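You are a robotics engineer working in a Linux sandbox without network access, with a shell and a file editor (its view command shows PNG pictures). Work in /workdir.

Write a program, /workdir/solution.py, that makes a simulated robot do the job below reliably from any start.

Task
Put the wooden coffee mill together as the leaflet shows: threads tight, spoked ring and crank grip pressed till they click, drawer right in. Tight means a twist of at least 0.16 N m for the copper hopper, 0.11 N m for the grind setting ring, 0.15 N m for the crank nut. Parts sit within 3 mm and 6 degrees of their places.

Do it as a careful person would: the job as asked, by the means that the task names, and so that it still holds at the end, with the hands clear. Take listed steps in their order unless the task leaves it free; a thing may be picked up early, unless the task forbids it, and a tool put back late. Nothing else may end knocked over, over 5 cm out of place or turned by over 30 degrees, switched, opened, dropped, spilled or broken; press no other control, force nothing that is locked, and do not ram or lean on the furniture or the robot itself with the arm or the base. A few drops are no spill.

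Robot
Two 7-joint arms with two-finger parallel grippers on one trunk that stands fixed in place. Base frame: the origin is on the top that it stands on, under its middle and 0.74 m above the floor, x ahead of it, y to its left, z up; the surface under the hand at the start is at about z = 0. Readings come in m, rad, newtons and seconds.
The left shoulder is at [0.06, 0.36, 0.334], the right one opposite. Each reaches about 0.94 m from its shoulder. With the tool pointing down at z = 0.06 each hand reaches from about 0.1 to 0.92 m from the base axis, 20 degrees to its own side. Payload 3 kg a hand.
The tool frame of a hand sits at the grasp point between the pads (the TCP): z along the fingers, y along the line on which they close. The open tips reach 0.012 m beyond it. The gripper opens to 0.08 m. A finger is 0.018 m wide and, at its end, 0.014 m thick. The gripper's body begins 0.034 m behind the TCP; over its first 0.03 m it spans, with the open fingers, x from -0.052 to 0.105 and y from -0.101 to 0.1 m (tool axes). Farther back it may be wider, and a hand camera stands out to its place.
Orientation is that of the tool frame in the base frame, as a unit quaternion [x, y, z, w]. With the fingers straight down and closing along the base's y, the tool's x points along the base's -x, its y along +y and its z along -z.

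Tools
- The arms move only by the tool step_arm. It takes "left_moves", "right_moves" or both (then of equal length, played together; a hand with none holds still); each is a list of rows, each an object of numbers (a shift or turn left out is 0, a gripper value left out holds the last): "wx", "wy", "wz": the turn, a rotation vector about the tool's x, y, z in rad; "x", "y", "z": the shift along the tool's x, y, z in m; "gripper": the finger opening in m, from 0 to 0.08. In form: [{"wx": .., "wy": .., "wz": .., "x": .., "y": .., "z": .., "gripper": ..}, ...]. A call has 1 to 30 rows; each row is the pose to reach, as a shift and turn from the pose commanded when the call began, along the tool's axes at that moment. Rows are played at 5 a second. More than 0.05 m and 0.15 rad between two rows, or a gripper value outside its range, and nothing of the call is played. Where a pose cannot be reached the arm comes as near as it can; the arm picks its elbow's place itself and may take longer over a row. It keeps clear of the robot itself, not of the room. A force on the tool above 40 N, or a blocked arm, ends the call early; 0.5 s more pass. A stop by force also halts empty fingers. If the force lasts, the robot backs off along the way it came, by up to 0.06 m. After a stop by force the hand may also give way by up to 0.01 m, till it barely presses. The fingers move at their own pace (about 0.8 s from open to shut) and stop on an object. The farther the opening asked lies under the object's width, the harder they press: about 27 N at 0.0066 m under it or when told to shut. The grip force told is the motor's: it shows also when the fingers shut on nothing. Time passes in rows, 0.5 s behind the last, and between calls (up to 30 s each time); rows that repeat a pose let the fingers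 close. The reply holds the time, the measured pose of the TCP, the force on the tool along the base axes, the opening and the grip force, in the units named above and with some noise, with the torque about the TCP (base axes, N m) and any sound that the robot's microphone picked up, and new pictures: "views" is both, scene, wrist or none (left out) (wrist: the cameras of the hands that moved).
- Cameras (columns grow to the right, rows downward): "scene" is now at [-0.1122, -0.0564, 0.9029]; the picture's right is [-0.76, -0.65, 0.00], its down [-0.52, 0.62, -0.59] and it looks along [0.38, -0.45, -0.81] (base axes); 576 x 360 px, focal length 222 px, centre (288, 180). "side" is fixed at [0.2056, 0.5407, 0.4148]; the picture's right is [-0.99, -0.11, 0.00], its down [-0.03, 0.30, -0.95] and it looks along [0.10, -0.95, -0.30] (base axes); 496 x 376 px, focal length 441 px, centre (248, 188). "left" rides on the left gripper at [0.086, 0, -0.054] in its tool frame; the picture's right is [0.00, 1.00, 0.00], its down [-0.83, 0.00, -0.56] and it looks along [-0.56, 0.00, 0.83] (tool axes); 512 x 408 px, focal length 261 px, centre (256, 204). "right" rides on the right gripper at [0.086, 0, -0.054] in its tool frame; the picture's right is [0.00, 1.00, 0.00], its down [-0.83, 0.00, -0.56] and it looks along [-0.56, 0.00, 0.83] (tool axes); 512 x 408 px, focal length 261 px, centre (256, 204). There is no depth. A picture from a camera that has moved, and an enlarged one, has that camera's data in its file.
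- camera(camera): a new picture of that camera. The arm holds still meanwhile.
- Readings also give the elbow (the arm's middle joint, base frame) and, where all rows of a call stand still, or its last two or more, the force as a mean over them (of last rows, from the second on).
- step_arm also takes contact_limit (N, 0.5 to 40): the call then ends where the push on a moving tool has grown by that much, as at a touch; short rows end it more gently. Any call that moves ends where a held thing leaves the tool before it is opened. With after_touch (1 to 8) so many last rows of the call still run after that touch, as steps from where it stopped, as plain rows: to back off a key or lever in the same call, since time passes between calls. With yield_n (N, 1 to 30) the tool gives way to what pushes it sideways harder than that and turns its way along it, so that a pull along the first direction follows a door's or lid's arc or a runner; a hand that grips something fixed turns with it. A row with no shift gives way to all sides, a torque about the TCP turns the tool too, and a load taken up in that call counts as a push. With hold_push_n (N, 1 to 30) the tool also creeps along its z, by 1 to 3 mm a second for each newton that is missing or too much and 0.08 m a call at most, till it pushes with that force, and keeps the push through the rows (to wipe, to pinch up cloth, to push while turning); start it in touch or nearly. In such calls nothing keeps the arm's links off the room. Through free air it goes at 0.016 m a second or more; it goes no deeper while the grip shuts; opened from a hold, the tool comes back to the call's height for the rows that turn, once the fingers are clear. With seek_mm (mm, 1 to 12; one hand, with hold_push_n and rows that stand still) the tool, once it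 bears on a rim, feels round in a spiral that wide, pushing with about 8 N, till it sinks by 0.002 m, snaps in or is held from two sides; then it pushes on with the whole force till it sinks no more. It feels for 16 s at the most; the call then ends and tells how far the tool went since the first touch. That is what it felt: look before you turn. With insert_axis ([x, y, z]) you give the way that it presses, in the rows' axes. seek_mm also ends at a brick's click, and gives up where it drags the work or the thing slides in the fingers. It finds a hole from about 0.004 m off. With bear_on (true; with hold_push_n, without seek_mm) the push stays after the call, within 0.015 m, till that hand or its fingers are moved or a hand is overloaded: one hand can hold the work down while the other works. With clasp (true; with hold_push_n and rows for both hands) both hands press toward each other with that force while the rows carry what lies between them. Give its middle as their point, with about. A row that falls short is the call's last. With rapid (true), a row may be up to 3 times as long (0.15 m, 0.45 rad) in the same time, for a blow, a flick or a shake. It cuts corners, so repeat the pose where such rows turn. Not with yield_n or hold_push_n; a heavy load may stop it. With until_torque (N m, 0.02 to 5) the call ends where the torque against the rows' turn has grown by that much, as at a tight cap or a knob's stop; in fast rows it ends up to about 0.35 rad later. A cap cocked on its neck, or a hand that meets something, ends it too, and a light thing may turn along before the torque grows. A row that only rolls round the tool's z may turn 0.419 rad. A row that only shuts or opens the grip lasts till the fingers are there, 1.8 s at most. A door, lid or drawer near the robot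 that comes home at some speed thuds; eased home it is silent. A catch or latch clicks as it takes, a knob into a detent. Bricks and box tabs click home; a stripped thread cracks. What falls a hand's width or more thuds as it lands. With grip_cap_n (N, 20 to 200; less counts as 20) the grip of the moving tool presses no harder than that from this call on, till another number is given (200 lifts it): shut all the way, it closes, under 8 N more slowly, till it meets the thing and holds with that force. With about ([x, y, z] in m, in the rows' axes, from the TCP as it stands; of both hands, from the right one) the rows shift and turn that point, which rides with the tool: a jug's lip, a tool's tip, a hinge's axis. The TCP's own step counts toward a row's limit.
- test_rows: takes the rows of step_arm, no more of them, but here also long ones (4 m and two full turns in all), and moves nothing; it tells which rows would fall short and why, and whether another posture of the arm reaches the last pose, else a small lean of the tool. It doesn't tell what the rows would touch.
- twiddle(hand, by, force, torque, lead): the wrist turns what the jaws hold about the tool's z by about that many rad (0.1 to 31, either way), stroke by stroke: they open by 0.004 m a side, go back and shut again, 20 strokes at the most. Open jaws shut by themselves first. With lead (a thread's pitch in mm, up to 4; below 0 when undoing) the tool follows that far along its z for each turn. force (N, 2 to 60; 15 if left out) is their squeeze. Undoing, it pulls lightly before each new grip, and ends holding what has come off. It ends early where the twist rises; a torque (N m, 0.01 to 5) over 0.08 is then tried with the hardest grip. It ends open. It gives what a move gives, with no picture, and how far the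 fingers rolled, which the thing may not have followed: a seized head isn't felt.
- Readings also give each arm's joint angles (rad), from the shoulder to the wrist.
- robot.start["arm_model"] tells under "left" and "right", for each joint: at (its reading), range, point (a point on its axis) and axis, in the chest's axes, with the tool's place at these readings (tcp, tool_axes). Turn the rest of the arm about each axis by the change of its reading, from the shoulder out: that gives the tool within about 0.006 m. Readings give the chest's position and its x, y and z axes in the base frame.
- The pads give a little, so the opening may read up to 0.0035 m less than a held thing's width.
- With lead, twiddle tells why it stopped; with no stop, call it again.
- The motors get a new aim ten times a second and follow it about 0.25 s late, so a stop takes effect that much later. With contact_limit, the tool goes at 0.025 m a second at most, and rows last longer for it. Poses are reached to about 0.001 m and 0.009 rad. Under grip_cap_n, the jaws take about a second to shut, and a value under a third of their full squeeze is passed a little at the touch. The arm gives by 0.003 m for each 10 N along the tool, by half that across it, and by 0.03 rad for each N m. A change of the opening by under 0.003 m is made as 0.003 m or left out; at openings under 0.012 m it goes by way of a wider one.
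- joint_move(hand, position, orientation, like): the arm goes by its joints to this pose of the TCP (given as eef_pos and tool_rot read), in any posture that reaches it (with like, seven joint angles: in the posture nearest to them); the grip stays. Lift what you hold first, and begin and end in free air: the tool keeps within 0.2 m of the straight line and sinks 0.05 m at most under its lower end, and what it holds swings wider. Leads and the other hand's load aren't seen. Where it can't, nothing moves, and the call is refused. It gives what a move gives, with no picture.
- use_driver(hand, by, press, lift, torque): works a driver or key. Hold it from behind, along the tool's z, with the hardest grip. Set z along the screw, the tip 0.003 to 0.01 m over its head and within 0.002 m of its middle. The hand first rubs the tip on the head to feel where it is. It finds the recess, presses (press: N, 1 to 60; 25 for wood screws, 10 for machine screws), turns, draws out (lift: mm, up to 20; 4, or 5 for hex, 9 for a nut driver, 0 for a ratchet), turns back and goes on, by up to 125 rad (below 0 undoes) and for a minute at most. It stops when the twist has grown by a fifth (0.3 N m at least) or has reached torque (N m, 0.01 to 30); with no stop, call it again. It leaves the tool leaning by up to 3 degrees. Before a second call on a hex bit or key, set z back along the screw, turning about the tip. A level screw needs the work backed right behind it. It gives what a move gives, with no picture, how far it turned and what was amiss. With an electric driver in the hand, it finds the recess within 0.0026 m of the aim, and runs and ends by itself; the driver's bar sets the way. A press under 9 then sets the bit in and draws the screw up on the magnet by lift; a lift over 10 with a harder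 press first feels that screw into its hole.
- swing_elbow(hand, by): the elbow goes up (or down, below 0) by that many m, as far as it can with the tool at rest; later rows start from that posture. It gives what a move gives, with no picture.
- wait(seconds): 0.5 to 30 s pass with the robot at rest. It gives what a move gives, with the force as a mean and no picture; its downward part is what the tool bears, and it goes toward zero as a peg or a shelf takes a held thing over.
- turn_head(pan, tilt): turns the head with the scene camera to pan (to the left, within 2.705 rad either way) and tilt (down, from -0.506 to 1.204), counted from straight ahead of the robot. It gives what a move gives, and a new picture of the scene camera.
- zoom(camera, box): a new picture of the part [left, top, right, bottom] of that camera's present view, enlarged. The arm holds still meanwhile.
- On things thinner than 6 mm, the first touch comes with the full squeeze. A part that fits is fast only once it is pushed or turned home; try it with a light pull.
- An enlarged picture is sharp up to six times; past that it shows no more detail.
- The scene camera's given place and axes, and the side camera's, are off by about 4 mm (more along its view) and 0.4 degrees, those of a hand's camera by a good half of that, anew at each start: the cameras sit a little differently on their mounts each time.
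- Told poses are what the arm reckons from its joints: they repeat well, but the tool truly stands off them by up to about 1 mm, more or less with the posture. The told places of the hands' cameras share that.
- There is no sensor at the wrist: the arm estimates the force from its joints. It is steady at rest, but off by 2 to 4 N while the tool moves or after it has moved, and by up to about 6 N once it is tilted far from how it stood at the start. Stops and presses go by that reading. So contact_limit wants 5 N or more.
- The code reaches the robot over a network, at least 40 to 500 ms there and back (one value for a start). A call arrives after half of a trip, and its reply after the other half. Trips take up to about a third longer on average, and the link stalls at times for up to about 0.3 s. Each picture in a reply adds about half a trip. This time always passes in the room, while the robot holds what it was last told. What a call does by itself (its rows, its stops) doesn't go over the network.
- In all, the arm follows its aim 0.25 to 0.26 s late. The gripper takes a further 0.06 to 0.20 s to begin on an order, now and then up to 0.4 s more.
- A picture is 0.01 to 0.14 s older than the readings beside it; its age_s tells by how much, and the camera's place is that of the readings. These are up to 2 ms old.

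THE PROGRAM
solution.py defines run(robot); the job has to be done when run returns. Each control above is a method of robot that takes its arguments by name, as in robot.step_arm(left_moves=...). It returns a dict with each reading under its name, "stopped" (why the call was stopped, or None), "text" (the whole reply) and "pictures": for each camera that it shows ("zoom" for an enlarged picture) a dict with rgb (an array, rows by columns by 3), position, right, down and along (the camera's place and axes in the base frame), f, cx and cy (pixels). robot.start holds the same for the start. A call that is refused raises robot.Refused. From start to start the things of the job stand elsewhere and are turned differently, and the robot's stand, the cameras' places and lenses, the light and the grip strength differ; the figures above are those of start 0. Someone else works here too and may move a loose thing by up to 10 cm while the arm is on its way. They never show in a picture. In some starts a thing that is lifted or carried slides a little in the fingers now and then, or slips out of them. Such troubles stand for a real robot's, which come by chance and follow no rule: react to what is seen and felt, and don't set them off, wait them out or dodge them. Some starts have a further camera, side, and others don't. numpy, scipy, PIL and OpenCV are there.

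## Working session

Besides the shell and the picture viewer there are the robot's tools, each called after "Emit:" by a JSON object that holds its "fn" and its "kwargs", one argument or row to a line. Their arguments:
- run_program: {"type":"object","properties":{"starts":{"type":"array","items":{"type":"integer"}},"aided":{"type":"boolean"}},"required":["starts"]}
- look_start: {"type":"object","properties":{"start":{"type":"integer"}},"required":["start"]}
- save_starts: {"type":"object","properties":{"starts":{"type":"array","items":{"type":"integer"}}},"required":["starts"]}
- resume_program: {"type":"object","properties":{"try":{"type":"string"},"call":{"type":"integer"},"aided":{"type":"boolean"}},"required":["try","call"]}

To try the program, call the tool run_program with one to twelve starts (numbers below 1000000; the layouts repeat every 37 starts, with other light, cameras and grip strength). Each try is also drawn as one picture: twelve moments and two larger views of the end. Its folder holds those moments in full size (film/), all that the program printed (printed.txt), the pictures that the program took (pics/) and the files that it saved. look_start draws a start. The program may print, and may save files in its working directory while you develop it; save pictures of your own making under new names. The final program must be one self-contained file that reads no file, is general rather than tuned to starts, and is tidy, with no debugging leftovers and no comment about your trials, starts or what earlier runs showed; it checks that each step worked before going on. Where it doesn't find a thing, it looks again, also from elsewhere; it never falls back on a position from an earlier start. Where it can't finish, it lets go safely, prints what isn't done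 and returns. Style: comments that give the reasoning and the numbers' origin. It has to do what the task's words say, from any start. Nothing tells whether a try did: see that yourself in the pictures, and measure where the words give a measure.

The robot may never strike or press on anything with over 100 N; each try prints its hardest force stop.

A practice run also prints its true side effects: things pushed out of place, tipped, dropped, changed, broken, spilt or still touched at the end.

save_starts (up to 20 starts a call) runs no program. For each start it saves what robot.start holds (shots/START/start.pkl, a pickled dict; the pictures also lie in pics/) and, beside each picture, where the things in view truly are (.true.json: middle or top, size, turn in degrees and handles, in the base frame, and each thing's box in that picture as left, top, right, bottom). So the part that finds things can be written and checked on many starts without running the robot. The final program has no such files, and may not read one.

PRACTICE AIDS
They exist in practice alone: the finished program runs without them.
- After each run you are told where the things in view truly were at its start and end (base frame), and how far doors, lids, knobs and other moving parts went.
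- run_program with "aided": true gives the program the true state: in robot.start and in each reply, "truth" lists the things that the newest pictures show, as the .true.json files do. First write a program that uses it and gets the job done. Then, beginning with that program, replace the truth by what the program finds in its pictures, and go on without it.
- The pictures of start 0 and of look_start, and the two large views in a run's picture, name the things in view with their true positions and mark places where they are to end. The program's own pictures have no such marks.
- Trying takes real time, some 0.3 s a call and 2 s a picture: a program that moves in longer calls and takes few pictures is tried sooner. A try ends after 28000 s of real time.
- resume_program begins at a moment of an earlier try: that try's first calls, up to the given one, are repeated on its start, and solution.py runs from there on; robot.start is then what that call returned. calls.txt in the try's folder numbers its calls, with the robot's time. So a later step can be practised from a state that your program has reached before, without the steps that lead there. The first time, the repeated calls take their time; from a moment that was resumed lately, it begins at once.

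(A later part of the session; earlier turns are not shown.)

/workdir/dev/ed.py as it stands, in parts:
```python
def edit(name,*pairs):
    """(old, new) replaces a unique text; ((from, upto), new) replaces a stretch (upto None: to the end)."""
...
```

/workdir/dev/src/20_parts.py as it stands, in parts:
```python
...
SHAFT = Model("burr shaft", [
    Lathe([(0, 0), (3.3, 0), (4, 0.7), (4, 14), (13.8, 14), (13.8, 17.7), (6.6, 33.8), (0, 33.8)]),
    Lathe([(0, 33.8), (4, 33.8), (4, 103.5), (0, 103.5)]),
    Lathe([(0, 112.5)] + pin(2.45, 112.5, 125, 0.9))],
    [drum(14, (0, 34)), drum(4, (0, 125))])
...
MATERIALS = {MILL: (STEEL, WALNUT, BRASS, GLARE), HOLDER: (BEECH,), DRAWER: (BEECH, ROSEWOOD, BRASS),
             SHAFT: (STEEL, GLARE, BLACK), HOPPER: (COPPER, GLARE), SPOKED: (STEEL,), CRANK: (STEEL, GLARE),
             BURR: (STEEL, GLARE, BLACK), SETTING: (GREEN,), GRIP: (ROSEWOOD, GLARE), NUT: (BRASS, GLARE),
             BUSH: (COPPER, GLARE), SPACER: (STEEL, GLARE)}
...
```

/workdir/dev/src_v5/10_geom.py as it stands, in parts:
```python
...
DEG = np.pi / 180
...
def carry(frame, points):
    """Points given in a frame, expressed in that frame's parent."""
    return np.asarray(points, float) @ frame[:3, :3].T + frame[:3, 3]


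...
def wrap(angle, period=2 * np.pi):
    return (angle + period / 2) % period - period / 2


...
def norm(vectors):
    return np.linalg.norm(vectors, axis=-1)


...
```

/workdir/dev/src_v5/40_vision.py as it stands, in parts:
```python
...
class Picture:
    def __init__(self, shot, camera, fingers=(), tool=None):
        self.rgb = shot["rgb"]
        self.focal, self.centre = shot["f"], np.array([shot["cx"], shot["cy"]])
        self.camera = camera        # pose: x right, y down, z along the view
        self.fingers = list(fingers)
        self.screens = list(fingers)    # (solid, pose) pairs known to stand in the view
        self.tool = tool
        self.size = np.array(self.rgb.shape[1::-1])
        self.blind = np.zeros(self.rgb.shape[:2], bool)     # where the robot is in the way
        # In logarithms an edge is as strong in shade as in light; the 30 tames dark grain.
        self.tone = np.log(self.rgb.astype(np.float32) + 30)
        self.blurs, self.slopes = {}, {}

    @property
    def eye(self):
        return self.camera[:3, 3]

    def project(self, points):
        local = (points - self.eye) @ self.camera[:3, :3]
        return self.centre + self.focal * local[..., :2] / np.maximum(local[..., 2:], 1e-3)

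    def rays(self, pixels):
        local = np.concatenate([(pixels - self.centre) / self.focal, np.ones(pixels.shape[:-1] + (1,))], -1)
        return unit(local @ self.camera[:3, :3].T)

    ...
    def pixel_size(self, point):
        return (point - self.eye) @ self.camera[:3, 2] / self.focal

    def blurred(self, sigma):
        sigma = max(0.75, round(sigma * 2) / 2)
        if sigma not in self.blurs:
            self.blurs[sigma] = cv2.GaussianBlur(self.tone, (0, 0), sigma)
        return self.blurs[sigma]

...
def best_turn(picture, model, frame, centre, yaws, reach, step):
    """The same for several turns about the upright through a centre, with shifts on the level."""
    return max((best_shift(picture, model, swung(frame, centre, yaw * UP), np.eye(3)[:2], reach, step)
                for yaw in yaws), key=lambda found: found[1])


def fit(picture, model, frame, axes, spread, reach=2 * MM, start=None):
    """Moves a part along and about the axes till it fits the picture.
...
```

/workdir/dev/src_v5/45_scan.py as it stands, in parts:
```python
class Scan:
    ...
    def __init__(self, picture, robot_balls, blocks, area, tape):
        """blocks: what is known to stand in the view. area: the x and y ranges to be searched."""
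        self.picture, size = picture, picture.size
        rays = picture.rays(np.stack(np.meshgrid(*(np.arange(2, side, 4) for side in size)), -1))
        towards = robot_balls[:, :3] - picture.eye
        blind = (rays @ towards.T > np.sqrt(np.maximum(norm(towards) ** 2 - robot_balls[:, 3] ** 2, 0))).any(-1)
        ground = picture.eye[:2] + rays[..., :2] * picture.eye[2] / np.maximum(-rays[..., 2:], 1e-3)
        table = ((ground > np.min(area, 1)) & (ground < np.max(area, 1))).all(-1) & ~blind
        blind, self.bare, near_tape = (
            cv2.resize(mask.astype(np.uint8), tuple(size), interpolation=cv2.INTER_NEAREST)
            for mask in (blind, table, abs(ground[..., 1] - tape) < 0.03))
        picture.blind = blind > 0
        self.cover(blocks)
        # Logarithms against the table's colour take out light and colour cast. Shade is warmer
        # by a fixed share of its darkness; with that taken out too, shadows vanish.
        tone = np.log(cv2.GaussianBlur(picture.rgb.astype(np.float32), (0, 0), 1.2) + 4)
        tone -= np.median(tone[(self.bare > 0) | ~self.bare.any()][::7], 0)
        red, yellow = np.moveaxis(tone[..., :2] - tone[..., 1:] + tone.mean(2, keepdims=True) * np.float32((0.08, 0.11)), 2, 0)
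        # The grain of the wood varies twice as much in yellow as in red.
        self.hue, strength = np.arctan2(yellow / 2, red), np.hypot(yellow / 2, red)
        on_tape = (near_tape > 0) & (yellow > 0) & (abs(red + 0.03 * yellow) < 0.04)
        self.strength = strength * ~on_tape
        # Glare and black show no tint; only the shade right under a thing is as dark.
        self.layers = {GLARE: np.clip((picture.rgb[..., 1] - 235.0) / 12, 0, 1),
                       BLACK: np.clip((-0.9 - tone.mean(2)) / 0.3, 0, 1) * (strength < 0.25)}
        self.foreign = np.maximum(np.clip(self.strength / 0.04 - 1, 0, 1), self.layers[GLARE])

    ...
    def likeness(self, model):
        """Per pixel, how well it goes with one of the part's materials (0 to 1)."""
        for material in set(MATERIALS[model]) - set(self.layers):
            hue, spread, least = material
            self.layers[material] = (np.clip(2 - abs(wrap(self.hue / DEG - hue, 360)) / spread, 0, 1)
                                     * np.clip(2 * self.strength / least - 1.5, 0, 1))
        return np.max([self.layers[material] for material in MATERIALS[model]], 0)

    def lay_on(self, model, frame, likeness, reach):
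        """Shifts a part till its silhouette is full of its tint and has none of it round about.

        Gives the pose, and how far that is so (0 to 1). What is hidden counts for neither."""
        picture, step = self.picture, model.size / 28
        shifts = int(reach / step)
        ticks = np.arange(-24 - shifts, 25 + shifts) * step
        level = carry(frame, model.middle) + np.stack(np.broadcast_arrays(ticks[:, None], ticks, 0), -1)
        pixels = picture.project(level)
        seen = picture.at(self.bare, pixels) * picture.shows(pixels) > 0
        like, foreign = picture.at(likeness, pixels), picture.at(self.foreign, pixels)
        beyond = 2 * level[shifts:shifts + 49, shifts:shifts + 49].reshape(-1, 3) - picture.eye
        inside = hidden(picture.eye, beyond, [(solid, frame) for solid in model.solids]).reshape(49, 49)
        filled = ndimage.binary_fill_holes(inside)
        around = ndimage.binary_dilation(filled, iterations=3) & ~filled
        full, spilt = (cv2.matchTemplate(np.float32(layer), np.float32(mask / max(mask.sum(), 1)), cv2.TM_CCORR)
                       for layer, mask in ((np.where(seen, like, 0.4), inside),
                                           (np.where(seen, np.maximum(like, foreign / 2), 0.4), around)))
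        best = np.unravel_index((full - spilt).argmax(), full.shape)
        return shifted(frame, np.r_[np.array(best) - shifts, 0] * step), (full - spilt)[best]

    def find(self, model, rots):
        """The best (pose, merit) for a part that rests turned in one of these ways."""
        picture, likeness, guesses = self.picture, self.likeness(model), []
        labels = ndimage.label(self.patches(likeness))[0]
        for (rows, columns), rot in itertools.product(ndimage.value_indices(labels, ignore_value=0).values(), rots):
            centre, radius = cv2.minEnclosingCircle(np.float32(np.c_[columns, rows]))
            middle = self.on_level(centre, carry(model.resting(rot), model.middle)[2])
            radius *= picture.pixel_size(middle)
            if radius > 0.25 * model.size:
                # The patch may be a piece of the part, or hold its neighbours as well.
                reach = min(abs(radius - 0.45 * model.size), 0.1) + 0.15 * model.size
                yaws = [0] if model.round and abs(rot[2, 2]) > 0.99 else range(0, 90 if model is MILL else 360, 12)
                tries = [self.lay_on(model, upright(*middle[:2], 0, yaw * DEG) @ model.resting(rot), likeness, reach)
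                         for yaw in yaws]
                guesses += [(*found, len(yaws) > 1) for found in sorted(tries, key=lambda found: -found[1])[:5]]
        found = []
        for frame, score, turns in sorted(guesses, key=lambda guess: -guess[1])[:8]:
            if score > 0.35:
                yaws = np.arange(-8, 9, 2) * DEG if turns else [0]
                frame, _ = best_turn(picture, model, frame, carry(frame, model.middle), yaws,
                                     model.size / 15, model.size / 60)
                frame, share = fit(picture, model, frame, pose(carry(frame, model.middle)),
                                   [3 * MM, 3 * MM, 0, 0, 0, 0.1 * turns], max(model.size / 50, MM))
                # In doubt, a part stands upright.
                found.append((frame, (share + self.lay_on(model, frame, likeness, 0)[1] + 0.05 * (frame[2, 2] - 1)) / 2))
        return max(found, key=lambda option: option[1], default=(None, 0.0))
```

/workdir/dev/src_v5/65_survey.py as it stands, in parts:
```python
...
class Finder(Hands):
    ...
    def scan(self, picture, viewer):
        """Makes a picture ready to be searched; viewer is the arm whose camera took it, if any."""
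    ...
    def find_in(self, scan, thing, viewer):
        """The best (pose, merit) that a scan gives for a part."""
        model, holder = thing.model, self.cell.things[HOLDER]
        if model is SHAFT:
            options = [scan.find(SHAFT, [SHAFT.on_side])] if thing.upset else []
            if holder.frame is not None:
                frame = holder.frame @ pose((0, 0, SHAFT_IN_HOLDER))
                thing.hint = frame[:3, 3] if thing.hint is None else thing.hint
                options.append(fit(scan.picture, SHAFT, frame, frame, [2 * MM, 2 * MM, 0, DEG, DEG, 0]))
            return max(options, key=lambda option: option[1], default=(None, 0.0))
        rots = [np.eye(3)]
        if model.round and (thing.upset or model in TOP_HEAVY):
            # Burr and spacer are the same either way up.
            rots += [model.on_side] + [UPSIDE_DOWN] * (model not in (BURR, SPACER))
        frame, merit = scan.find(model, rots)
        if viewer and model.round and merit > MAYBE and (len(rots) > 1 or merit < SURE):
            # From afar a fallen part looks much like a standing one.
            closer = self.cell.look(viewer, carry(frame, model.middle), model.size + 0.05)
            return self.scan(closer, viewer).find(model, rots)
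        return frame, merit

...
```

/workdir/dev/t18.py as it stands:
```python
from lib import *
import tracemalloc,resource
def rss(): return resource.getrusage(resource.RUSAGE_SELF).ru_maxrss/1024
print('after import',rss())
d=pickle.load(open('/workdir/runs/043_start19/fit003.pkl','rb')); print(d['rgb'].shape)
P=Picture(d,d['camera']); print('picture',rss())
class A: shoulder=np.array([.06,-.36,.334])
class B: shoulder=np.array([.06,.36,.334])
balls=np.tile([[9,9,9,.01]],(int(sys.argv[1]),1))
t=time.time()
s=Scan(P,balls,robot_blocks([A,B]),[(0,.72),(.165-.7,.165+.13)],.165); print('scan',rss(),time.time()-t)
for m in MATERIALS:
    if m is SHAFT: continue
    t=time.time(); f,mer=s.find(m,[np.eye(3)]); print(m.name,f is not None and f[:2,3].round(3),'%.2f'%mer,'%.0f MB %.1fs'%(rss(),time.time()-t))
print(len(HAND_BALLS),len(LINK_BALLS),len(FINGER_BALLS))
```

```bash
cd /workdir; cat dev/src/30_arm.py
```

```text
# --------------------------------------------------------------------------------------
# The arms. The controller knows nothing of the room, and a wall stands beside the right
# arm, so every move is first played through on a model made of balls.
# --------------------------------------------------------------------------------------
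# Points on the seven joint axes and the TCP with all joints at zero, from the shoulder:
# robot.start["arm_model"] turned back to zero. Joints 1, 3, 5, 7 turn about z, the rest
# about y; the left arm counts its z joints the other way round.
JOINT_POINTS = np.array([[0, 0, 0], [0, 0, 0], [0, 0, .316], [.0825, 0, .316], [0, 0, .7],
                         [0, 0, .7], [-.088, 0, .807], [-.088, 0, .907]])


def both_sides(balls):
    """The balls (x, y, z, radius, ...) and their mirror images in y."""
    return balls + [(x, -y, *rest) for x, y, *rest in balls if y]


# (x, y, z, radius, joint that carries it), in the same zero posture.
LINK_BALLS = np.array(both_sides([
    (0, .065, 0, .065, 0), (0, 0, .09, .068, 1), (0, 0, .16, .064, 1), (0, 0, .23, .064, 2),
    (.045, .03, .28, .06, 2), (.0825, .052, .316, .062, 2), (.04, .03, .365, .06, 3),
    (0, 0, .41, .062, 3), (0, 0, .47, .06, 4), (0, .04, .53, .052, 4), (0, .07, .59, .044, 4),
    (0, .075, .645, .044, 4), (0, .072, .7, .058, 4), (0, 0, .7, .058, 5),
    (-.045, .03, .7, .052, 5), (-.088, .02, .675, .054, 5), (-.088, 0, .725, .05, 5)]))
UPPER_ARM, WRIST = LINK_BALLS[:, 4] < 2, LINK_BALLS[:, 4] > 3
# What the controller keeps the hands out of round an arm's base, as found with test_rows: a post
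# and a foot, from under the shoulder with y towards the robot's middle. These radii are 8 mm
# less, since a posture is planned with 10 mm to spare.
BASE_BALLS = np.array([(.005, .006, z, .09) for z in np.linspace(.01, .25, 9)] + [(-.069, .021, .075, .112)])
# The gripper in its tool frame, outlined in side views: flange, body, a box on its -x
# side, and the camera on its stalk.
HAND_BALLS = np.array(both_sides(
    [(0, 0, -.135, .048), (0, .065, -.118, .032), (0, .085, -.095, .022)]
    + [(0, y, -.054, .021) for y in np.linspace(0, .084, 8)]
    + [(0, y, -.08, .03) for y in np.linspace(0, .075, 4)]
    + [(-.037, .008, -.056, .019), (-.037, .008, -.074, .019), (.045, 0, -.092, .01),
       (.063, 0, -.083, .01), (.094, .005, -.067, .021)]))
# A finger, with y counted from its pad's face.
FINGER_BALLS = np.array([(x, .007, z, .0068) for x in (-.0035, .0035) for z in (.0055, -.003)]
                        + [(0, .014, -.014, .01), (0, .017, -.026, .011)])
FINGER_TIP, FINGER_THICKNESS = 0.012, 0.014
OPEN = 0.08

ROW_SHIFT, ROW_TURN, MAX_ROWS = 0.04, 0.13, 30   # a little under what step_arm allows
JOINT_MARGIN = 0.06      # nearer to a limit the controller starts to swing the elbow out
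# One arm waits with its hand high in front of its shoulder while the other works.
REST = np.array([0, -0.9, 0, 2.2, 0, 1.3, 0])
TRAVEL_GAP = 0.02        # room kept round arm and load on the way
LOAD_CEILING = 0.33      # no part has to be carried higher to get over the shaft


class Arm:
    def __init__(self, cell, side):
        self.cell, self.side = cell, side
        model = cell.robot.start["arm_model"][side]
        self.shoulder = np.array(model["point"][0]) + cell.robot.start["chest position"]
        self.sign = np.where(np.arange(7) % 2, 1, np.sign(model["axis"][0][2]))
        self.low, self.high = np.array(model["range"]).T
        self.base = BASE_BALLS * (1, -np.sign(self.shoulder[1]), 1, 1) + (*self.shoulder[:2], 0, 0)
        self.command = self.tool
        self.load = None          # the Thing in the fingers
        self.in_hand = None       # its pose in the tool frame
        self.hold = None          # how it was taken
        self.grasp = None         # the way by which it was taken
        self.way_in = []          # the first two poses of the straight way that the hand is on
        self.random = np.random.default_rng(0)

    # ---- readings ----
    def reading(self, name):
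        return np.array(self.cell.reply[f"{self.side}_{name}"])

    @property
    def joints(self):
        return self.reading("joint angles")

    @property
    def tool(self):
        return pose(self.reading("eef_pos"), Rotation.from_quat(self.reading("tool_rot")).as_matrix())

    @property
    def width(self):
        return float(self.reading("width"))

    @property
    def other(self):
        return next(arm for arm in self.cell.arms if arm is not self)

    # ---- kinematics ----
    def frames(self, joints):
        """Rotations and places of the seven joints and the tool, for an array of postures."""
        angles = np.asarray(joints) * self.sign
        rot, place = np.eye(3), np.broadcast_to(self.shoulder, angles.shape[:-1] + (3,))
        rots, places = [], []
        for k in range(7):
            rot = rot @ turn(1 if k % 2 else 2, angles[..., k])
            rots.append(rot)
            places.append(place)
            place = place + rot @ (JOINT_POINTS[k + 1] - JOINT_POINTS[k])
        return np.stack(rots + [rot], -3), np.stack(places + [place], -2)

    def tool_at(self, joints):
        rots, places = self.frames(joints)
        return pose(places[7], rots[7])

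    def slack(self, joints):
        """How far the joint nearest to a limit is from it."""
        return np.minimum(joints - self.low, self.high - joints).min(-1)

    def postures(self, tool, count=120):
        """All postures that reach a pose, sampled along the last joint (closed form)."""
        q7 = np.linspace(self.low[6], self.high[6], count) * self.sign[6]
        rot6 = tool[:3, :3] @ turn(2, -q7)
        wrist = tool[:3, 3] - self.shoulder - rot6 @ (JOINT_POINTS[7] - JOINT_POINTS[5])
        upper, fore = JOINT_POINTS[3], JOINT_POINTS[5] - JOINT_POINTS[3]
        bend = (norm(wrist) ** 2 - upper @ upper - fore @ fore) / (2 * norm(upper) * norm(fore))
        q7, rot6, wrist, bend = (a[abs(bend) < 1] for a in (q7, rot6, wrist, bend))
        q4 = np.arccos(bend) + np.arctan2(upper[0], upper[2]) - np.arctan2(fore[0], fore[2])
        # The line from shoulder to wrist, as forearm and wrist see it, gives joints 5 and 6.
        seen4 = turn(1, -q4) @ upper + fore
        seen6 = np.einsum("nji,nj->ni", rot6, wrist)
        ratio = seen4[:, 2] / np.hypot(seen6[:, 0], seen6[:, 2])
        found = []
        for flip6, flip2 in itertools.product((1, -1), repeat=2):
            q6 = flip6 * np.arccos(np.clip(ratio, -1, 1)) - np.arctan2(seen6[:, 0], seen6[:, 2])
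            seen5 = np.einsum("nij,nj->ni", turn(1, q6), seen6)
            q5 = np.arctan2(seen4[:, 1], seen4[:, 0]) - np.arctan2(seen5[:, 1], seen5[:, 0])
            rot3 = rot6 @ turn(1, -q6) @ turn(2, -q5) @ turn(1, -q4)
            q1 = np.arctan2(flip2 * rot3[:, 1, 2], flip2 * rot3[:, 0, 2])
            q2 = flip2 * np.arccos(np.clip(rot3[:, 2, 2], -1, 1))
            q3 = np.arctan2(flip2 * rot3[:, 2, 1], -flip2 * rot3[:, 2, 0])
            middle6 = (self.low[5] + self.high[5]) / 2
            joints = np.c_[q1, q2, q3, q4, wrap(q5), wrap(q6 - middle6) + middle6, q7]
            found.append((joints * self.sign)[abs(ratio) < 1])
        joints = np.vstack(found)
        return joints[self.slack(joints) > JOINT_MARGIN]

    def follow(self, joints, tools):
        """The postures that step_arm goes through: it takes the smallest joint steps.

        Works on several first postures at once. Gives (poses, postures, 7), and for each
        first posture whether the way stays reachable and off the joint limits."""
        joints, way = np.atleast_2d(joints), []
        good = np.ones(len(joints), bool)
        for tool in tools:
            before = joints
            for _ in range(2):
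                rots, places = self.frames(joints)
                axes = np.where((np.arange(7) % 2)[:, None], rots[:, :7, :, 1], rots[:, :7, :, 2])
                jacobian = np.concatenate([np.cross(axes, places[:, 7:] - places[:, :7]), axes], 2)
                jacobian *= self.sign[:, None]
                spin = np.cross(rots[:, 7], tool[:3, :3], axisa=1, axisb=0).sum(1) / 2
                error = np.c_[tool[:3, 3] - places[:, 7], spin]
                gram = jacobian.transpose(0, 2, 1) @ jacobian + 1e-5 * np.eye(6)
                joints = joints + (jacobian @ np.linalg.solve(gram, error[..., None]))[..., 0]
            good &= (norm(error) < 0.004) & (abs(joints - before).max(1) < 0.25)
            good &= self.slack(joints) > JOINT_MARGIN / 2
            way.append(joints)
        return np.array(way), good

    # ---- room ----
    def hand_balls(self, opening, loaded=True):
        fingers = FINGER_BALLS + (0, opening / 2, 0, 0)
        balls = [HAND_BALLS, fingers, fingers * (1, -1, 1, 1)]
        if loaded and self.load is not None:
            own = self.load.model.balls
            balls.append(np.c_[carry(self.in_hand, own[:, :3]), own[:, 3]])
        return np.vstack(balls)

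    def balls(self, joints, hand):
        """Centres of the link balls and of the hand's balls for an array of postures."""
        rots, places = self.frames(joints)
        owner = LINK_BALLS[:, 4].astype(int)
        links = places[..., owner, :] + np.einsum("...nij,nj->...ni", rots[..., owner, :, :],
                                                  LINK_BALLS[:, :3] - JOINT_POINTS[owner])
        return links, places[..., 7:, :] + hand[:, :3] @ np.swapaxes(rots[..., 7, :, :], -1, -2)

    def link_gap(self, joints, blocks, other_joints, opening):
        """Room between the links and the obstacles, and between the hand and the robot."""
        hand, bare = self.hand_balls(opening), self.hand_balls(opening, loaded=False)
        links, tips = self.balls(joints, hand)
        radii = LINK_BALLS[:, 3]
        gap = (blocks.distance(links[..., ~UPPER_ARM, :]) - radii[~UPPER_ARM]).min(-1)
        far_hand, bases = self.other.hand_balls(OPEN), np.vstack([self.base, self.other.base])
        # The controller takes the camera and the wrist for slimmer than these balls are.
        pairs = [(tips, hand[:, 3], links[..., UPPER_ARM, :], radii[UPPER_ARM]),
                 (links[..., WRIST, :], radii[WRIST] - 0.018, links[..., UPPER_ARM, :], radii[UPPER_ARM]),
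                 (tips[..., :len(bare), :], bare[:, 3] - 0.013 * (bare[:, 0] > 0.04), bases[:, :3], bases[:, 3]),
                 (np.concatenate([links, tips], -2), np.r_[radii, hand[:, 3]],
                  np.vstack(self.other.balls(other_joints, far_hand)), np.r_[radii, far_hand[:, 3]])]
        for mine, my_radii, theirs, their_radii in pairs:
            square = ((mine ** 2).sum(-1)[..., :, None] + (theirs ** 2).sum(-1)[..., None, :]
                      - 2 * mine @ np.swapaxes(theirs, -1, -2))
            apart = np.sqrt(np.maximum(square, 0)) - my_radii[:, None] - their_radii
            gap = np.minimum(gap, apart.min((-1, -2)))
        return gap

    def travel_gaps(self, joints, blocks):
        """Room round the links, round the hand, above the height of loose parts, and under a load's ceiling."""
        hand = self.hand_balls(self.width)
        tips = self.balls(joints, hand)[1]
        return np.stack([self.link_gap(joints, blocks, self.other.joints, self.width),
                         (blocks.distance(tips) - hand[:, 3]).min(-1),
                         (tips[..., 2] - hand[:, 3]).min(-1) - self.cell.floor + TRAVEL_GAP,
                         (LOAD_CEILING if self.load else 2) - tips[..., -1, 2] + TRAVEL_GAP], -1)

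    # ---- straight moves ----
    def play(self, tools, opening=None, **options):
        """Plays poses as step_arm rows; opening is one value or one for each pose."""
        rows = []
        for tool, gap in zip(tools, np.broadcast_to(opening, len(tools))):
            step = inverse(self.command) @ tool
            values = np.r_[step[:3, 3], rotvec_of(step[:3, :3])].round(6)
            rows.append(dict(zip(("x", "y", "z", "wx", "wy", "wz"), values.tolist())))
            if gap is not None:
                rows[-1]["gripper"] = float(np.clip(gap, 0, OPEN))
        reply = self.cell.call("step_arm", **{f"{self.side}_moves": rows}, **options)
        self.expect(tools[-1], reply["stopped"])
        return reply

    def expect(self, command, stopped=False):
        """Keeps track of the commanded pose, from which rows count.

        Each move lands up to half a millimetre off at random; counting from the reading
        instead would add the last move's error to the next."""
        error = inverse(command) @ self.tool
        self.command = command.copy()
        if stopped or norm(error[:3, 3]) > 4 * MM:
            self.command[:3, 3] = self.tool[:3, 3]
        if norm(rotvec_of(error[:3, :3])) > 0.02:
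            self.command[:3, :3] = self.tool[:3, :3]
        if self.load and (self.width < self.hold.least or "left the tool" in self.cell.reply["text"]):
            thing, self.load = self.load, None
            thing.lose(self.tool[:3, 3])
            raise Trouble(f"the {thing} slipped out of the fingers")

    def line(self, tool, step=ROW_SHIFT, opening=None, **options):
        """Goes straight to a pose; tells whether it got there without a stop."""
        tools = between(self.command, tool, step, ROW_TURN)
        return not any(self.play(tools[k:k + MAX_ROWS], opening, **options)["stopped"]
                       for k in range(0, len(tools), MAX_ROWS))

    def rise(self, height, step=ROW_SHIFT):
        return self.line(shifted(self.command, height * UP), step)

    def short_of(self, tool, distance):
        """The pose that lies so far before a pose, on the straight way that the hand is on."""
        return shifted(tool, distance * unit((self.way_in[0] - self.way_in[1])[:3, 3]))

    def back_off(self):
        """Draws the hand back as far as where its straight way began."""
        if len(self.way_in) == 2:
            left = (self.way_in[0] - self.command)[:3, 3] @ self.short_of(np.eye(4), 1)[:3, 3]
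            if left > 2 * MM:
                self.line(self.short_of(self.command, left), 0.015)

    def fingers(self, opening, **options):
        return self.play([self.command], opening, **options)

    def putting(self, point, place):
        """The command that brings a point of the load to a place without turning the tool.

        The tool's turn is a little off, too, but stays as it is while none is asked for."""
        return pose(place - self.tool[:3, :3] @ carry(self.in_hand, point), self.command[:3, :3])

    # ---- travel ----
    def route(self, goal, blocks):
        """Postures between which straight joint moves keep clear, or None."""
        start = self.joints
        ends = np.array([start, goal])
        end_gaps = self.travel_gaps(ends, blocks) - 0.002

        def free_part(a, b):
            way = np.linspace(a, b, int(abs(b - a).max() / 0.04) + 2)
            # A move may begin or end nearer to things than it should pass them.
            wanted = (end_gaps + 0.03 * norm(way[:, None] - ends)[..., None]).min(1)
            short = self.travel_gaps(way, blocks) < np.minimum(wanted, TRAVEL_GAP)
            blocked = np.flatnonzero(short.any(1))
            return (True, b) if not len(blocked) else (False, way[max(blocked[0] - 3, 0)])

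        def raised(joints):
            tool = self.tool_at(joints)
            for height in (0.05, 0.1, 0.16):
                way, good = self.follow(joints, between(tool, shifted(tool, height * UP), 0.02, 1))
                if good[0]:
                    yield [way[-1, 0]]

        def tool_path(way):
            places = self.frames(np.linspace(way[:-1], way[1:], 8))[1][..., 7, :]
            return norm(np.diff(places, axis=0)).sum()

        # Mostly the straight way will do, or one that begins or ends with a lift.
        simple = [[start] + first + last + [goal]
                  for first, last in itertools.product([[], *raised(start)], [[], *raised(goal)])]
        for way in sorted(simple, key=tool_path):
            if all(free_part(a, b)[0] for a, b in zip(way, way[1:])):
                return way[1:]
        found = list(filter(None, (self.grown_route(start, goal, free_part) for _ in range(3))))
        return min(found, key=tool_path)[1:] if found else None

    def grown_route(self, start, goal, free_part):
        """Grows random trees of free moves from both ends till they meet."""
        trees = [[(start, None)], [(goal, None)]]
        for attempt in range(600):
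            spread = 0.3 + attempt / 300
            aim = start + (goal - start) * self.random.random() + self.random.normal(0, spread, 7)
            aim = np.clip(aim, self.low + 0.16, self.high - 0.16)
            tips = {}
            for k in (attempt % 2, 1 - attempt % 2):
                near = min(trees[k], key=lambda node: norm(node[0] - aim))
                met, aim = free_part(near[0], aim)
                tips[k] = (aim, near)
                if norm(aim - near[0]) > 0.1:
                    trees[k].append(tips[k])
            if met:
                break
        else:
            return None
        halves = [[], []]
        for k, node in tips.items():
            while node:
                halves[k].append(node[0])
                node = node[1]
        way = halves[0][::-1] + halves[1][1:]
        for _ in range(40):      # cut corners
            if len(way) > 2:
                k = self.random.integers(1, len(way) - 1)
                nearer = (way[k - 1] + way[k + 1]) / 2
                nearer = nearer + (way[k] - nearer) * self.random.uniform(0.3, 0.9)
                if free_part(way[k - 1], way[k + 1])[0]:
                    del way[k]
                elif free_part(way[k - 1], nearer)[0] and free_part(nearer, way[k + 1])[0]:
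                    way[k] = nearer
        return way

    def joint_line(self, goal):
        """A straight move in the joints, in pieces that joint_move takes as they are."""
        start = self.joints
        places = self.frames(np.linspace(start, goal, 15))[1][:, 7]
        bulge = norm(places - np.linspace(places[0], places[-1], 15)).max()
        if bulge > 0.12 or places[:, 2].min() < min(places[0, 2], places[-1, 2]) - 0.03:
            return self.joint_line((start + goal) / 2) and self.joint_line(goal)
        tool = self.tool_at(goal)
        try:
            reply = self.cell.call("joint_move", hand=self.side, position=tool[:3, 3].tolist(),
                                   orientation=Rotation.from_matrix(tool[:3, :3]).as_quat().tolist(),
                                   like=goal.tolist())
        except self.cell.robot.Refused:
            if abs(goal - start).max() > 0.3:
                return self.joint_line((start + goal) / 2) and self.joint_line(goal)
            # Over so short a way the elbow stays near its planned place with rows as well.
            return self.line(tool) and norm(self.tool[:3, 3] - tool[:3, 3]) < 4 * MM
        self.expect(tool, reply["stopped"])
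        return not reply["stopped"]

    def travel(self, goal):
        """Goes to a posture through free air."""
        way = self.route(goal, self.cell.blocks())
        if way is None:
            raise Trouble(f"no free way for the {self.side} arm")
        self.way_in = []
        for joints in way:
            if not self.joint_line(joints):
                raise Trouble(f"the {self.side} arm was stopped on its way")

    def park(self):
        if abs(self.joints - REST).max() > 0.1:
            self.travel(REST)

    def strain(self, joints):
        """A cost for postures: near a limit, twisted, or with the elbow hanging out."""
        near_limit = np.maximum(0.3 - np.minimum(joints - self.low, self.high - joints), 0)
        elbow = self.frames(joints)[1][..., 3, 2]
        return (8 * (near_limit ** 2).sum(-1) / 0.3 + 0.25 * abs(joints[..., [0, 2, 4]]).sum(-1)
                + 6 * np.maximum(0.52 - elbow, 0))

    def best_posture(self, tools, opening, blocks, other_joints):
        """The cheapest posture at the first pose from which step_arm can go through the rest.

        Gives (cost, posture), or None."""
        # The last pose is mostly the hardest to reach, so the search runs backwards from it.
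        joints = self.postures(tools[-1])
        if len(joints):
            joints = joints[self.link_gap(joints, blocks, other_joints, opening) > TRAVEL_GAP / 2]
        if not len(joints):
            return None
        joints = joints[np.argsort(self.strain(joints))][:60]
        joints = joints[::1 + len(joints) // 16]
        way, good = self.follow(joints, along(tools[::-1], 0.015, 0.1))
        if not good.any():
            return None
        way = way[:, good]
        gap = self.link_gap(way[::-3], blocks, other_joints, opening).min(0)
        cost = (self.strain(way).max(0) + 0.25 * norm(way[-1] - self.joints)
                + 30 * np.maximum(0.04 - gap, 0))
        cost[gap < TRAVEL_GAP / 2] = np.inf
        best = np.argmin(cost)
        return (cost[best], way[-1, best]) if np.isfinite(cost[best]) else None
```

```bash
cd /workdir; cp -r dev/src dev/src_v6; python3 - <<'E'
import sys; sys.path.insert(0,'dev'); from ed import edit
edit('40_vision.py',
("""        # In logarithms an edge is as strong in shade as in light; the 30 tames dark grain.
        self.tone = np.log(self.rgb.astype(np.float32) + 30)
        self.blurs, self.slopes = {}, {}

""","""        self.blurs, self.slopes = {}, {}

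    @functools.cached_property
    def tone(self):
        \"\"\"In logarithms an edge is as strong in shade as in light; the 30 tames dark grain.\"\"\"
        return np.log(self.rgb + np.float32(30))

"""),
("""    def blurred(self, sigma):""","""    def around(self, point, size):
        \"\"\"The part of the picture that spans size round a point; a small picture is filtered faster.\"\"\"
        middle, half = np.clip(self.project(point), 0, self.size), size / 2 / abs(self.pixel_size(point))
        (left, top), (right, bottom) = np.clip([middle - half, middle + half], 0, self.size).astype(int)
        shot = dict(rgb=self.rgb[top:bottom, left:right], f=self.focal, cx=self.centre[0] - left, cy=self.centre[1] - top)
        part = Picture(shot, self.camera, self.fingers, self.tool)
        part.screens, part.blind = self.screens, self.blind[top:bottom, left:right].copy()
        return part

    def blurred(self, sigma):"""))
edit('45_scan.py',
("""        towards = robot_balls[:, :3] - picture.eye
        blind = (rays @ towards.T > np.sqrt(np.maximum(norm(towards) ** 2 - robot_balls[:, 3] ** 2, 0))).any(-1)
""","""        blind = np.zeros(rays.shape[:2], bool)
        for towards, radius in zip(robot_balls[:, :3] - picture.eye, robot_balls[:, 3]):
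            blind |= rays @ towards > np.sqrt(max(towards @ towards - radius ** 2, 0))
"""),
(("        tone = np.log(cv2.GaussianBlur","        # The grain of the wood"),
"""        tone = cv2.GaussianBlur(picture.rgb + np.float32(4), (0, 0), 1.2)
        np.log(tone, out=tone)
        tone -= np.median(tone[::3, ::3][(self.bare > 0)[::3, ::3] | ~self.bare[::3, ::3].any()], 0)
        light = tone.mean(2)
        red, yellow = (tone[..., k] - tone[..., k + 1] + share * light for k, share in enumerate((0.08, 0.11)))
        del tone
"""),
("np.clip((picture.rgb[..., 1] - 235.0) / 12, 0, 1)","np.clip((picture.rgb[..., 1] - np.float32(235)) / 12, 0, 1)"),
("(-0.9 - tone.mean(2))","(-0.9 - light)"),
(("        for material in set(MATERIALS[model])","    def lay_on"),
"""        def layer(hue, spread, least):
            return (np.clip(2 - abs(wrap(self.hue / DEG - hue, 360)) / spread, 0, 1)
                    * np.clip(2 * self.strength / least - 1.5, 0, 1))

        return functools.reduce(np.maximum, (self.layers[material] if material in self.layers else layer(*material)
                                             for material in MATERIALS[model]))

"""),
("""                frame, _ = best_turn(picture, model, frame, carry(frame, model.middle), yaws,
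                                     model.size / 15, model.size / 60)
                frame, share = fit(picture, model,""","""                near = picture.around(carry(frame, model.middle), 1.4 * model.size + 0.03)
                frame, _ = best_turn(near, model, frame, carry(frame, model.middle), yaws,
                                     model.size / 15, model.size / 60)
                frame, share = fit(near, model,"""))
edit('65_survey.py',
("""options.append(fit(scan.picture, SHAFT, frame,""","""near = scan.picture.around(carry(frame, SHAFT.middle), 1.4 * SHAFT.size)
                options.append(fit(near, SHAFT, frame,"""))
E
head -30 dev/src/10_geom.py; cat dev/ed.py; sh dev/s.sh 043_start19 . 400 | head -30; cat dev/feas.py
```

```text
import contextlib
import copy
import itertools
import re
from types import SimpleNamespace

import cv2
import numpy as np
from scipy import ndimage
from scipy.optimize import least_squares
from scipy.spatial import cKDTree
from scipy.spatial.transform import Rotation

# --------------------------------------------------------------------------------------
# Geometry. A pose is a 4 x 4 matrix; lengths are in metres, angles in radians.
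# --------------------------------------------------------------------------------------
MM = 0.001
DEG = np.pi / 180
UP = np.array([0.0, 0.0, 1.0])


class Trouble(Exception):
    """A step did not work out; the message says what was seen or felt."""


def turn(axis, angle):
    """Rotation matrices about coordinate axis 0, 1 or 2, for any array of angles."""
    angle = np.asarray(angle, float)
    i, j = (axis + 1) % 3, (axis + 2) % 3
    rot = np.zeros(angle.shape + (3, 3))
def edit(name,*pairs):
    """(old, new) replaces a unique text; ((from, upto), new) replaces a stretch (upto None: to the end)."""
    p='/workdir/dev/src/'+name; s=open(p).read()
    for old,new in pairs:
        if isinstance(old,tuple):
            a=s.index(old[0]); b=s.index(old[1],a) if old[1] else len(s); s=s[:a]+new+s[b:]
        else:
            assert s.count(old)==1,(name,old,s.count(old)); s=s.replace(old,new)
    open(p,'w').write(s)
[0] ===== survey t 0 real 0
[5] fit001 leaflet at [ 517.31 -124.84 0. ] yaw 0.2 tilt 0.0 share 0.99 
[5] fit002 leaflet at [517.6 428.96 0. ] yaw -0.4 tilt 0.0 share 0.95 
[14] scan fit003 None body 0.92 holde 0.91 drawe 0.80 shaft 0.88 hoppe 0.89 ring 0.84 crank 0.86 burr 0.76 ring 0.87 grip 0.78 t84 nut 0.90 bush 0.77 space 0.71 | missing ['crank grip', 'bronze bush'] 158s
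[18] calibrated left [-3.11 1.6 -1.89] [-0.53 0.88 0.08] share 0.99
[22] calibrated right [ 3.08 -0.19 -0.03] [ 0.21 -1.37 -4.06] share 1.00
[26] fit004 mill at [ 399.01 -125.51 0.07] yaw 90.3 tilt 0.0 share 0.92 ERR [-1. -0.5] along -1.0 side r
[30] scan fit005 right grip 0.81 t84 bush 0.00 | missing ['bronze bush'] 13s
[34] scan fit006 right bush 0.89 | missing [] 11s
[37] fit007 mill at [ 399.18 -125.98 0.08] yaw 90.3 tilt 0.0 share 0.90 ERR [-0.8 -1. ] along -0.8 side r
[37] SURVEY tape 0.164 head error [8.93 3.87 0. ] body [ 399. -126.] y-90 t0; holder [ 468. -307.] y-88 t0; drawer [ 231. -240.] y-81 t0; burr [ 213. -128.] y0 t0; shaft [ 467. -272.] y-88 t1; hopper [302. 99.] y0 t0; ring [467. 139.] y0 t0; bush [ 512. -381.] y0 t0; ring [ 282. -114.] y0 t0; spacer [ 502. -177.] y0 t0; crank [ 144. -102.] y-79 t0; nut [456. -3.] y0 t0; grip [205. 113.] y36 t84
[37] ===== start_drawer drawer t 105 real 642
[37] plan drawer left cost 9.4+6.3 w4 pitch 0 skew 0 in way ['ring burr', 'grind setting ring'] uses [('l', 6.1), ('l', 6.3), ('l', 6.3)] 14.6s
[37] move ring burr left cost 1.0+0.8 w42 pitch 0 skew 0 in way [] [ 0.21 -0.13] -> [0.29 0. ] 16.2s
[45] fit008 ring burr at [ 212.43 -128.45 0.04] yaw 0.0 tilt 0.0 share 0.92 ERR [-0.6 -0.5] along -0.6 side l
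[52] fit009 in hand moved [ 0.08 0.12 -0.7 ] [ 0.11 0.06 -0. ] [0.94, 0.94, 0.94, 0.93]
[54] step_arm l  [285.3 4.1 22.8] F [-0.6, -0.1, 0.2] w 41.4 | stopped in row 12 (left hand): touch
[59] fit010 ring burr at [284.44 4.32 0.04] yaw -120.0 tilt 0.0 share 0.94 ERR [-0.6 0.3] along 0.0 side l
[59] plan drawer left cost 6.3+3.5 w4 pitch 0 skew 0 in way ['grind setting ring'] uses [('l', 3.2), ('l', 3.5), ('l', 3.8)] 16.9s
[59] move grind setting ring left cost 1.1+0.6 w40 pitch 0 skew 0 in way [] [ 0.28 -0.11] -> [0.39 0.06] 6.1s
[62] fit011 grind setting ring at [ 281.57 -114.25 0.03] yaw 0.0 tilt 0.0 share 0.92 ERR [-0.4 -0.2] along -0.4 side l
[70] fit012 in hand moved [-0.29 -0.08 -0.47] [ 0.06 -0.11 -0. ] [0.85, 0.85, 0.84, 0.84]
[76] fit013 grind setting ring at [389.6 63.31 0.03] yaw 120.0 tilt 0.0 share 0.89 ERR [-0.4 -0.7] along -0.4 side l
[76] plan drawer left cost 4.3+1.2 w4 pitch 0 skew 0 in way [] uses [('l', 1.0), ('l', 1.4), ('l', 1.9)] 10.7s
[80] fit014 mill at [ 399.73 -125.82 0.07] yaw -89.6 tilt 0.0 share 0.92 ERR [-0.3 -0.8] along -0.3 side l
[84] fit015 drawer at [ 231.58 -240.49 -0.11] yaw -81.0 tilt 0.0 share 0.84 ERR [0.4 0.5] along -0.5 side l
[84] fit016 drawer at [ 227.66 -241.11 0.1 ] yaw -80.9 tilt 0.0 share 0.72 ERR [-3.5 -0.1] along 3.5 side l
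[84] fit017 drawer at [ 233.99 -240.17 -0.01] yaw -81.0 tilt 0.0 share 0.58 ERR [2.8 0.8] along -2.9 side l
[91] fit018 in hand moved [ 0.01 -0.34 -0.22] [ 0.51 -0.04 0.03] [0.82, 0.82, 0.76, 0.75]
[96] ===== push_drawer drawer t 316 real 869
from off import *
Hands.locate=lambda s,t,a,*k,**kw: None
Hands.see_load=lambda s,a: None
Hands.see_mill=lambda s,a: None
_co=Hands.close_on
def close_on(s,t,a,h,tool): a.mock_width=h.width; _co(s,t,a,h,tool)
Hands.close_on=close_on
def see_square(s): s.inspect(s.cell.arms); s.square=np.random.uniform(-.7,.7)
Job.see_square=see_square
def see_crank(s,*a):
    s.inspect(s.cell.arms); cr=s.cell.things[CRANK]; y=yaw_of(s.cell.fitted[cr]); s.note_fitted(cr,upright(0,0,0,y)@SEATS[CRANK]); return y
Job.see_crank=see_crank
def see_gap(s,t,a,axis,reach):
    if t.model is not CRANK: s.note_fitted(t,pose(SEATS[t.model][:3,3],s.cell.fitted[t][:3,:3]))
    return 0
Job.see_gap=see_gap
_sc=Job.stop_crank
def stop_crank(s,a):
    _sc(s,a); cr=s.cell.things[CRANK]; d=-a.other.tool[:3,2]; s.note_fitted(cr,upright(0,0,0,np.arctan2(d[1],d[0])+.3-yaw_of(s.cell.mill.frame))@SEATS[CRANK]@DROOP)
Job.stop_crank=stop_crank
Job.press=lambda s,a:None; Job.see_guide=lambda s,a,f:f; Job.twiddle=lambda s,*a:None
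_st=Job.screw_by_strokes
def st(s,a):
    n=DEV.n
    try:_st(s,a)
    except Trouble as e:
        if 'room' in str(e): say('!!! MOCK strokes',(DEV.n-n)//4)
Job.screw_by_strokes=st
DEV.verbose=False; FAILS=[]
def whole(c,j,models=SEATS):
    for m in models:
        try:
            for step in j.steps(m): step(c.things[m])
        except Trouble as e:
            t=c.things[m]; FAILS.append('%s [%s %s%s]'%(e,m.name,t.middle[:2].round(3),' lies y%.0f'%(yaw_of(t.frame)/DEG) if t.lies else ''))
            for a in c.arms: a.load=None
            j.note_fitted(t,SEATS[m] if m is not GRIP else j.seats(m)[0])
    if GRIP in models: j.press_grip(c.things[GRIP]); j.aim_crank(c.things[GRIP]); j.press_ring()
    for a in c.arms: a.park()
if __name__=='__main__':
  for n in map(int,sys.argv[1:]):
    print('=== start',n); t0=time.time(); np.random.seed(n); c,j=cell_of(n,int(os.environ.get('SEED',0)))
    try:
        miss=[m.name for m,t in c.things.items() if t.frame is None]
        if miss: print('unknown',miss)
        whole(c,j)
        print('RESULT',n,FAILS or 'ok','%.0fs'%(time.time()-t0),DEV.n,'calls',flush=True)
    except Exception as e:
        print('RESULT',n,'FAIL',repr(e),'%.0fs'%(time.time()-t0),flush=True)
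        if not isinstance(e,Trouble): traceback.print_exc(file=sys.stdout)
    DEV.n=0; FAILS.clear()
```

```bash
cd /workdir; sed -i 's/^import copy$/import copy\nimport functools/' dev/src/10_geom.py; cat dev/off.py; cd dev; sed -i 's/,\.165); print/,.165); print/' t18.py; python3 t18.py 148; timeout 300 python3 feas.py 19 2>&1 | grep -i "spacer\|RESULT"
```

```text
# offline harness: a Cell from a start's truth with a kinematic stand-in for the robot
from lib import *
exec(compile(open('/workdir/dev/hooks.py').read(),'hooks','exec'))
LINES={0:-.033,2:-.033,11:-.033,29:-.033,5:-.133,13:-.133,6:.117,9:.117,10:.117,23:.117,35:.117,12:.067,17:.067,18:.067,20:.067,32:.067,33:.067}
class Mock:
    class Refused(Exception): pass
    def __init__(s,n):
        s.start=pickle.load(open(f'/workdir/shots/{n}/start.pkl','rb'))
        s.start['truth']=[t for cam in('left','right','side','scene') if os.path.exists(f'/workdir/shots/{n}/pics/000_{cam}.true.json') for t in json.load(open(f'/workdir/shots/{n}/pics/000_{cam}.true.json'))['things']]
        s.state={k:v for k,v in s.start.items() if k.startswith(('left_','right_'))}; s.state.update(stopped=None,text='',pictures={}); s.calls=0; s.worst=1
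    def arm(s,side): return getattr(s.cell,side)
    def put(s,side,q):
        t=s.arm(side).tool_at(q); s.state.update({side+'_joint angles':list(q),side+'_eef_pos':list(t[:3,3]),side+'_tool_rot':list(Rotation.from_matrix(t[:3,:3]).as_quat())})
    def joint_move(s,hand,position,orientation,like): s.put(hand,np.array(like)); return dict(s.state)
    def wait(s,seconds): return dict(s.state)
    def step_arm(s,**kw):
        for side in('left','right'):
            rows=kw.get(side+'_moves')
            if not rows: continue
            a=s.arm(side); assert len(rows)<=30
            tools=[a.command@pose([r.get(k,0) for k in 'xyz'],Rotation.from_rotvec([r.get('w'+k,0) for k in 'xyz']).as_matrix()) for r in rows]
            fine=[t for p,q in zip([a.command]+tools,tools) for t in between(p,q,.012,.06)]
            way,good=a.follow(a.joints,fine)
            gap=a.link_gap(way[:,0],s.cell.blocks(),a.other.joints,a.width).min()
            if not good[0] or gap<.004: say('!!! MOCK bad line',side,good[0],'gap %.3f'%gap,tools[-1][:3,3],traceback.extract_stack(limit=7)[0].name,traceback.extract_stack(limit=6)[0].name,traceback.extract_stack(limit=5)[0].name)
            s.put(side,way[-1,0])
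            for r in rows:
                if 'gripper' in r: s.state[side+'_width']=r['gripper'] if r['gripper']>0 else getattr(a,'mock_width',0)
        return dict(s.state)
EXTRA={8:{BUSH:(.385,-.239,0,0)}}
def cell_of(n,seed=0):
    DEV.truth.clear(); DEV.__dict__.pop('filter',None); r=Mock(n); c=Cell(r); r.cell=c; j=Job(c); note_truth(r.start)
    rng=np.random.default_rng(seed+n)
    fx,fy=getattr(DEV,'filter',(.44,LINES.get(n,.167)+.083))[:2]; tape=fy-.083
    for m,t in DEV.truth.items():
        if m=='leaflet': continue
        th=c.things[m]; th.frame=true_frame(m,t)
        if m is not SHAFT: th.frame[2,3]=0
        if t['tilt']>30 and m.round: th.frame=upright(*t['centre'][:2],0,(t['yaw']+rng.choice((-90,90)))*DEG)@m.resting(m.on_side)
    if n==8: c.things[BUSH].frame=upright(.385,-.239)
    if n==13: c.things[HOLDER].frame=upright(*c.things[SHAFT].frame[:2,3],0,-np.pi/2)
    if n==30: c.things[NUT].frame=upright(.2,-.1)
    t=DEV.truth.get('leaflet') or dict(centre=(.622,-.396),yaw=-90)
    if t['centre'][1]>tape: t=dict(centre=(.622,tape-.27),yaw=-90)
    j.furnish(tape,[upright(t['centre'][0]-.094,t['centre'][1],0,(t['yaw']+90)*DEG),upright(fx+.09,tape+.268)])
    for a in c.arms: r.put(a.side,REST); a.command=a.tool
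    c.reply=dict(r.state); 
    for a in c.arms: a.command=a.tool
    return c,j
after import 95.17578125
(1080, 1728, 3)
picture 100.55078125
scan 193.80859375 1.1562426090240479
mill body False 0.00 197 MB 1.3s
shaft holder [ 0.446 -0.348] 0.46 197 MB 1.0s
drawer False 0.00 197 MB 1.0s
copper hopper False 0.00 197 MB 0.1s
spoked ring [0.677 0.238] 0.32 198 MB 0.4s
crank [ 0.532 -0.326] 0.41 198 MB 4.0s
ring burr [0.671 0.075] 0.42 198 MB 0.5s
grind setting ring False 0.00 198 MB 0.2s
crank grip False 0.00 198 MB 0.2s
crank nut False 0.00 198 MB 0.1s
bronze bush [ 0.502 -0.385] 0.80 198 MB 0.2s
crank spacer [ 0.008 -0.525] 0.28 198 MB 0.4s
35 27 6
[204] plan crank spacer None uses [('l', 1.6), ('r', 1.7), ('l', 1.6)] 5.7s
[204]   move crank spacer right cost 2.1+0.9 w20 pitch 0 skew 0 in way [] [ 0.5  -0.18] -> [ 0.29 -0.01] 2.1s
[218] plan crank spacer right cost 2.5+1.5 w20 pitch 20 skew 0 in way [] uses [('r', 1.5)] 0.5s
RESULT 19 ok 126s 348 calls
```

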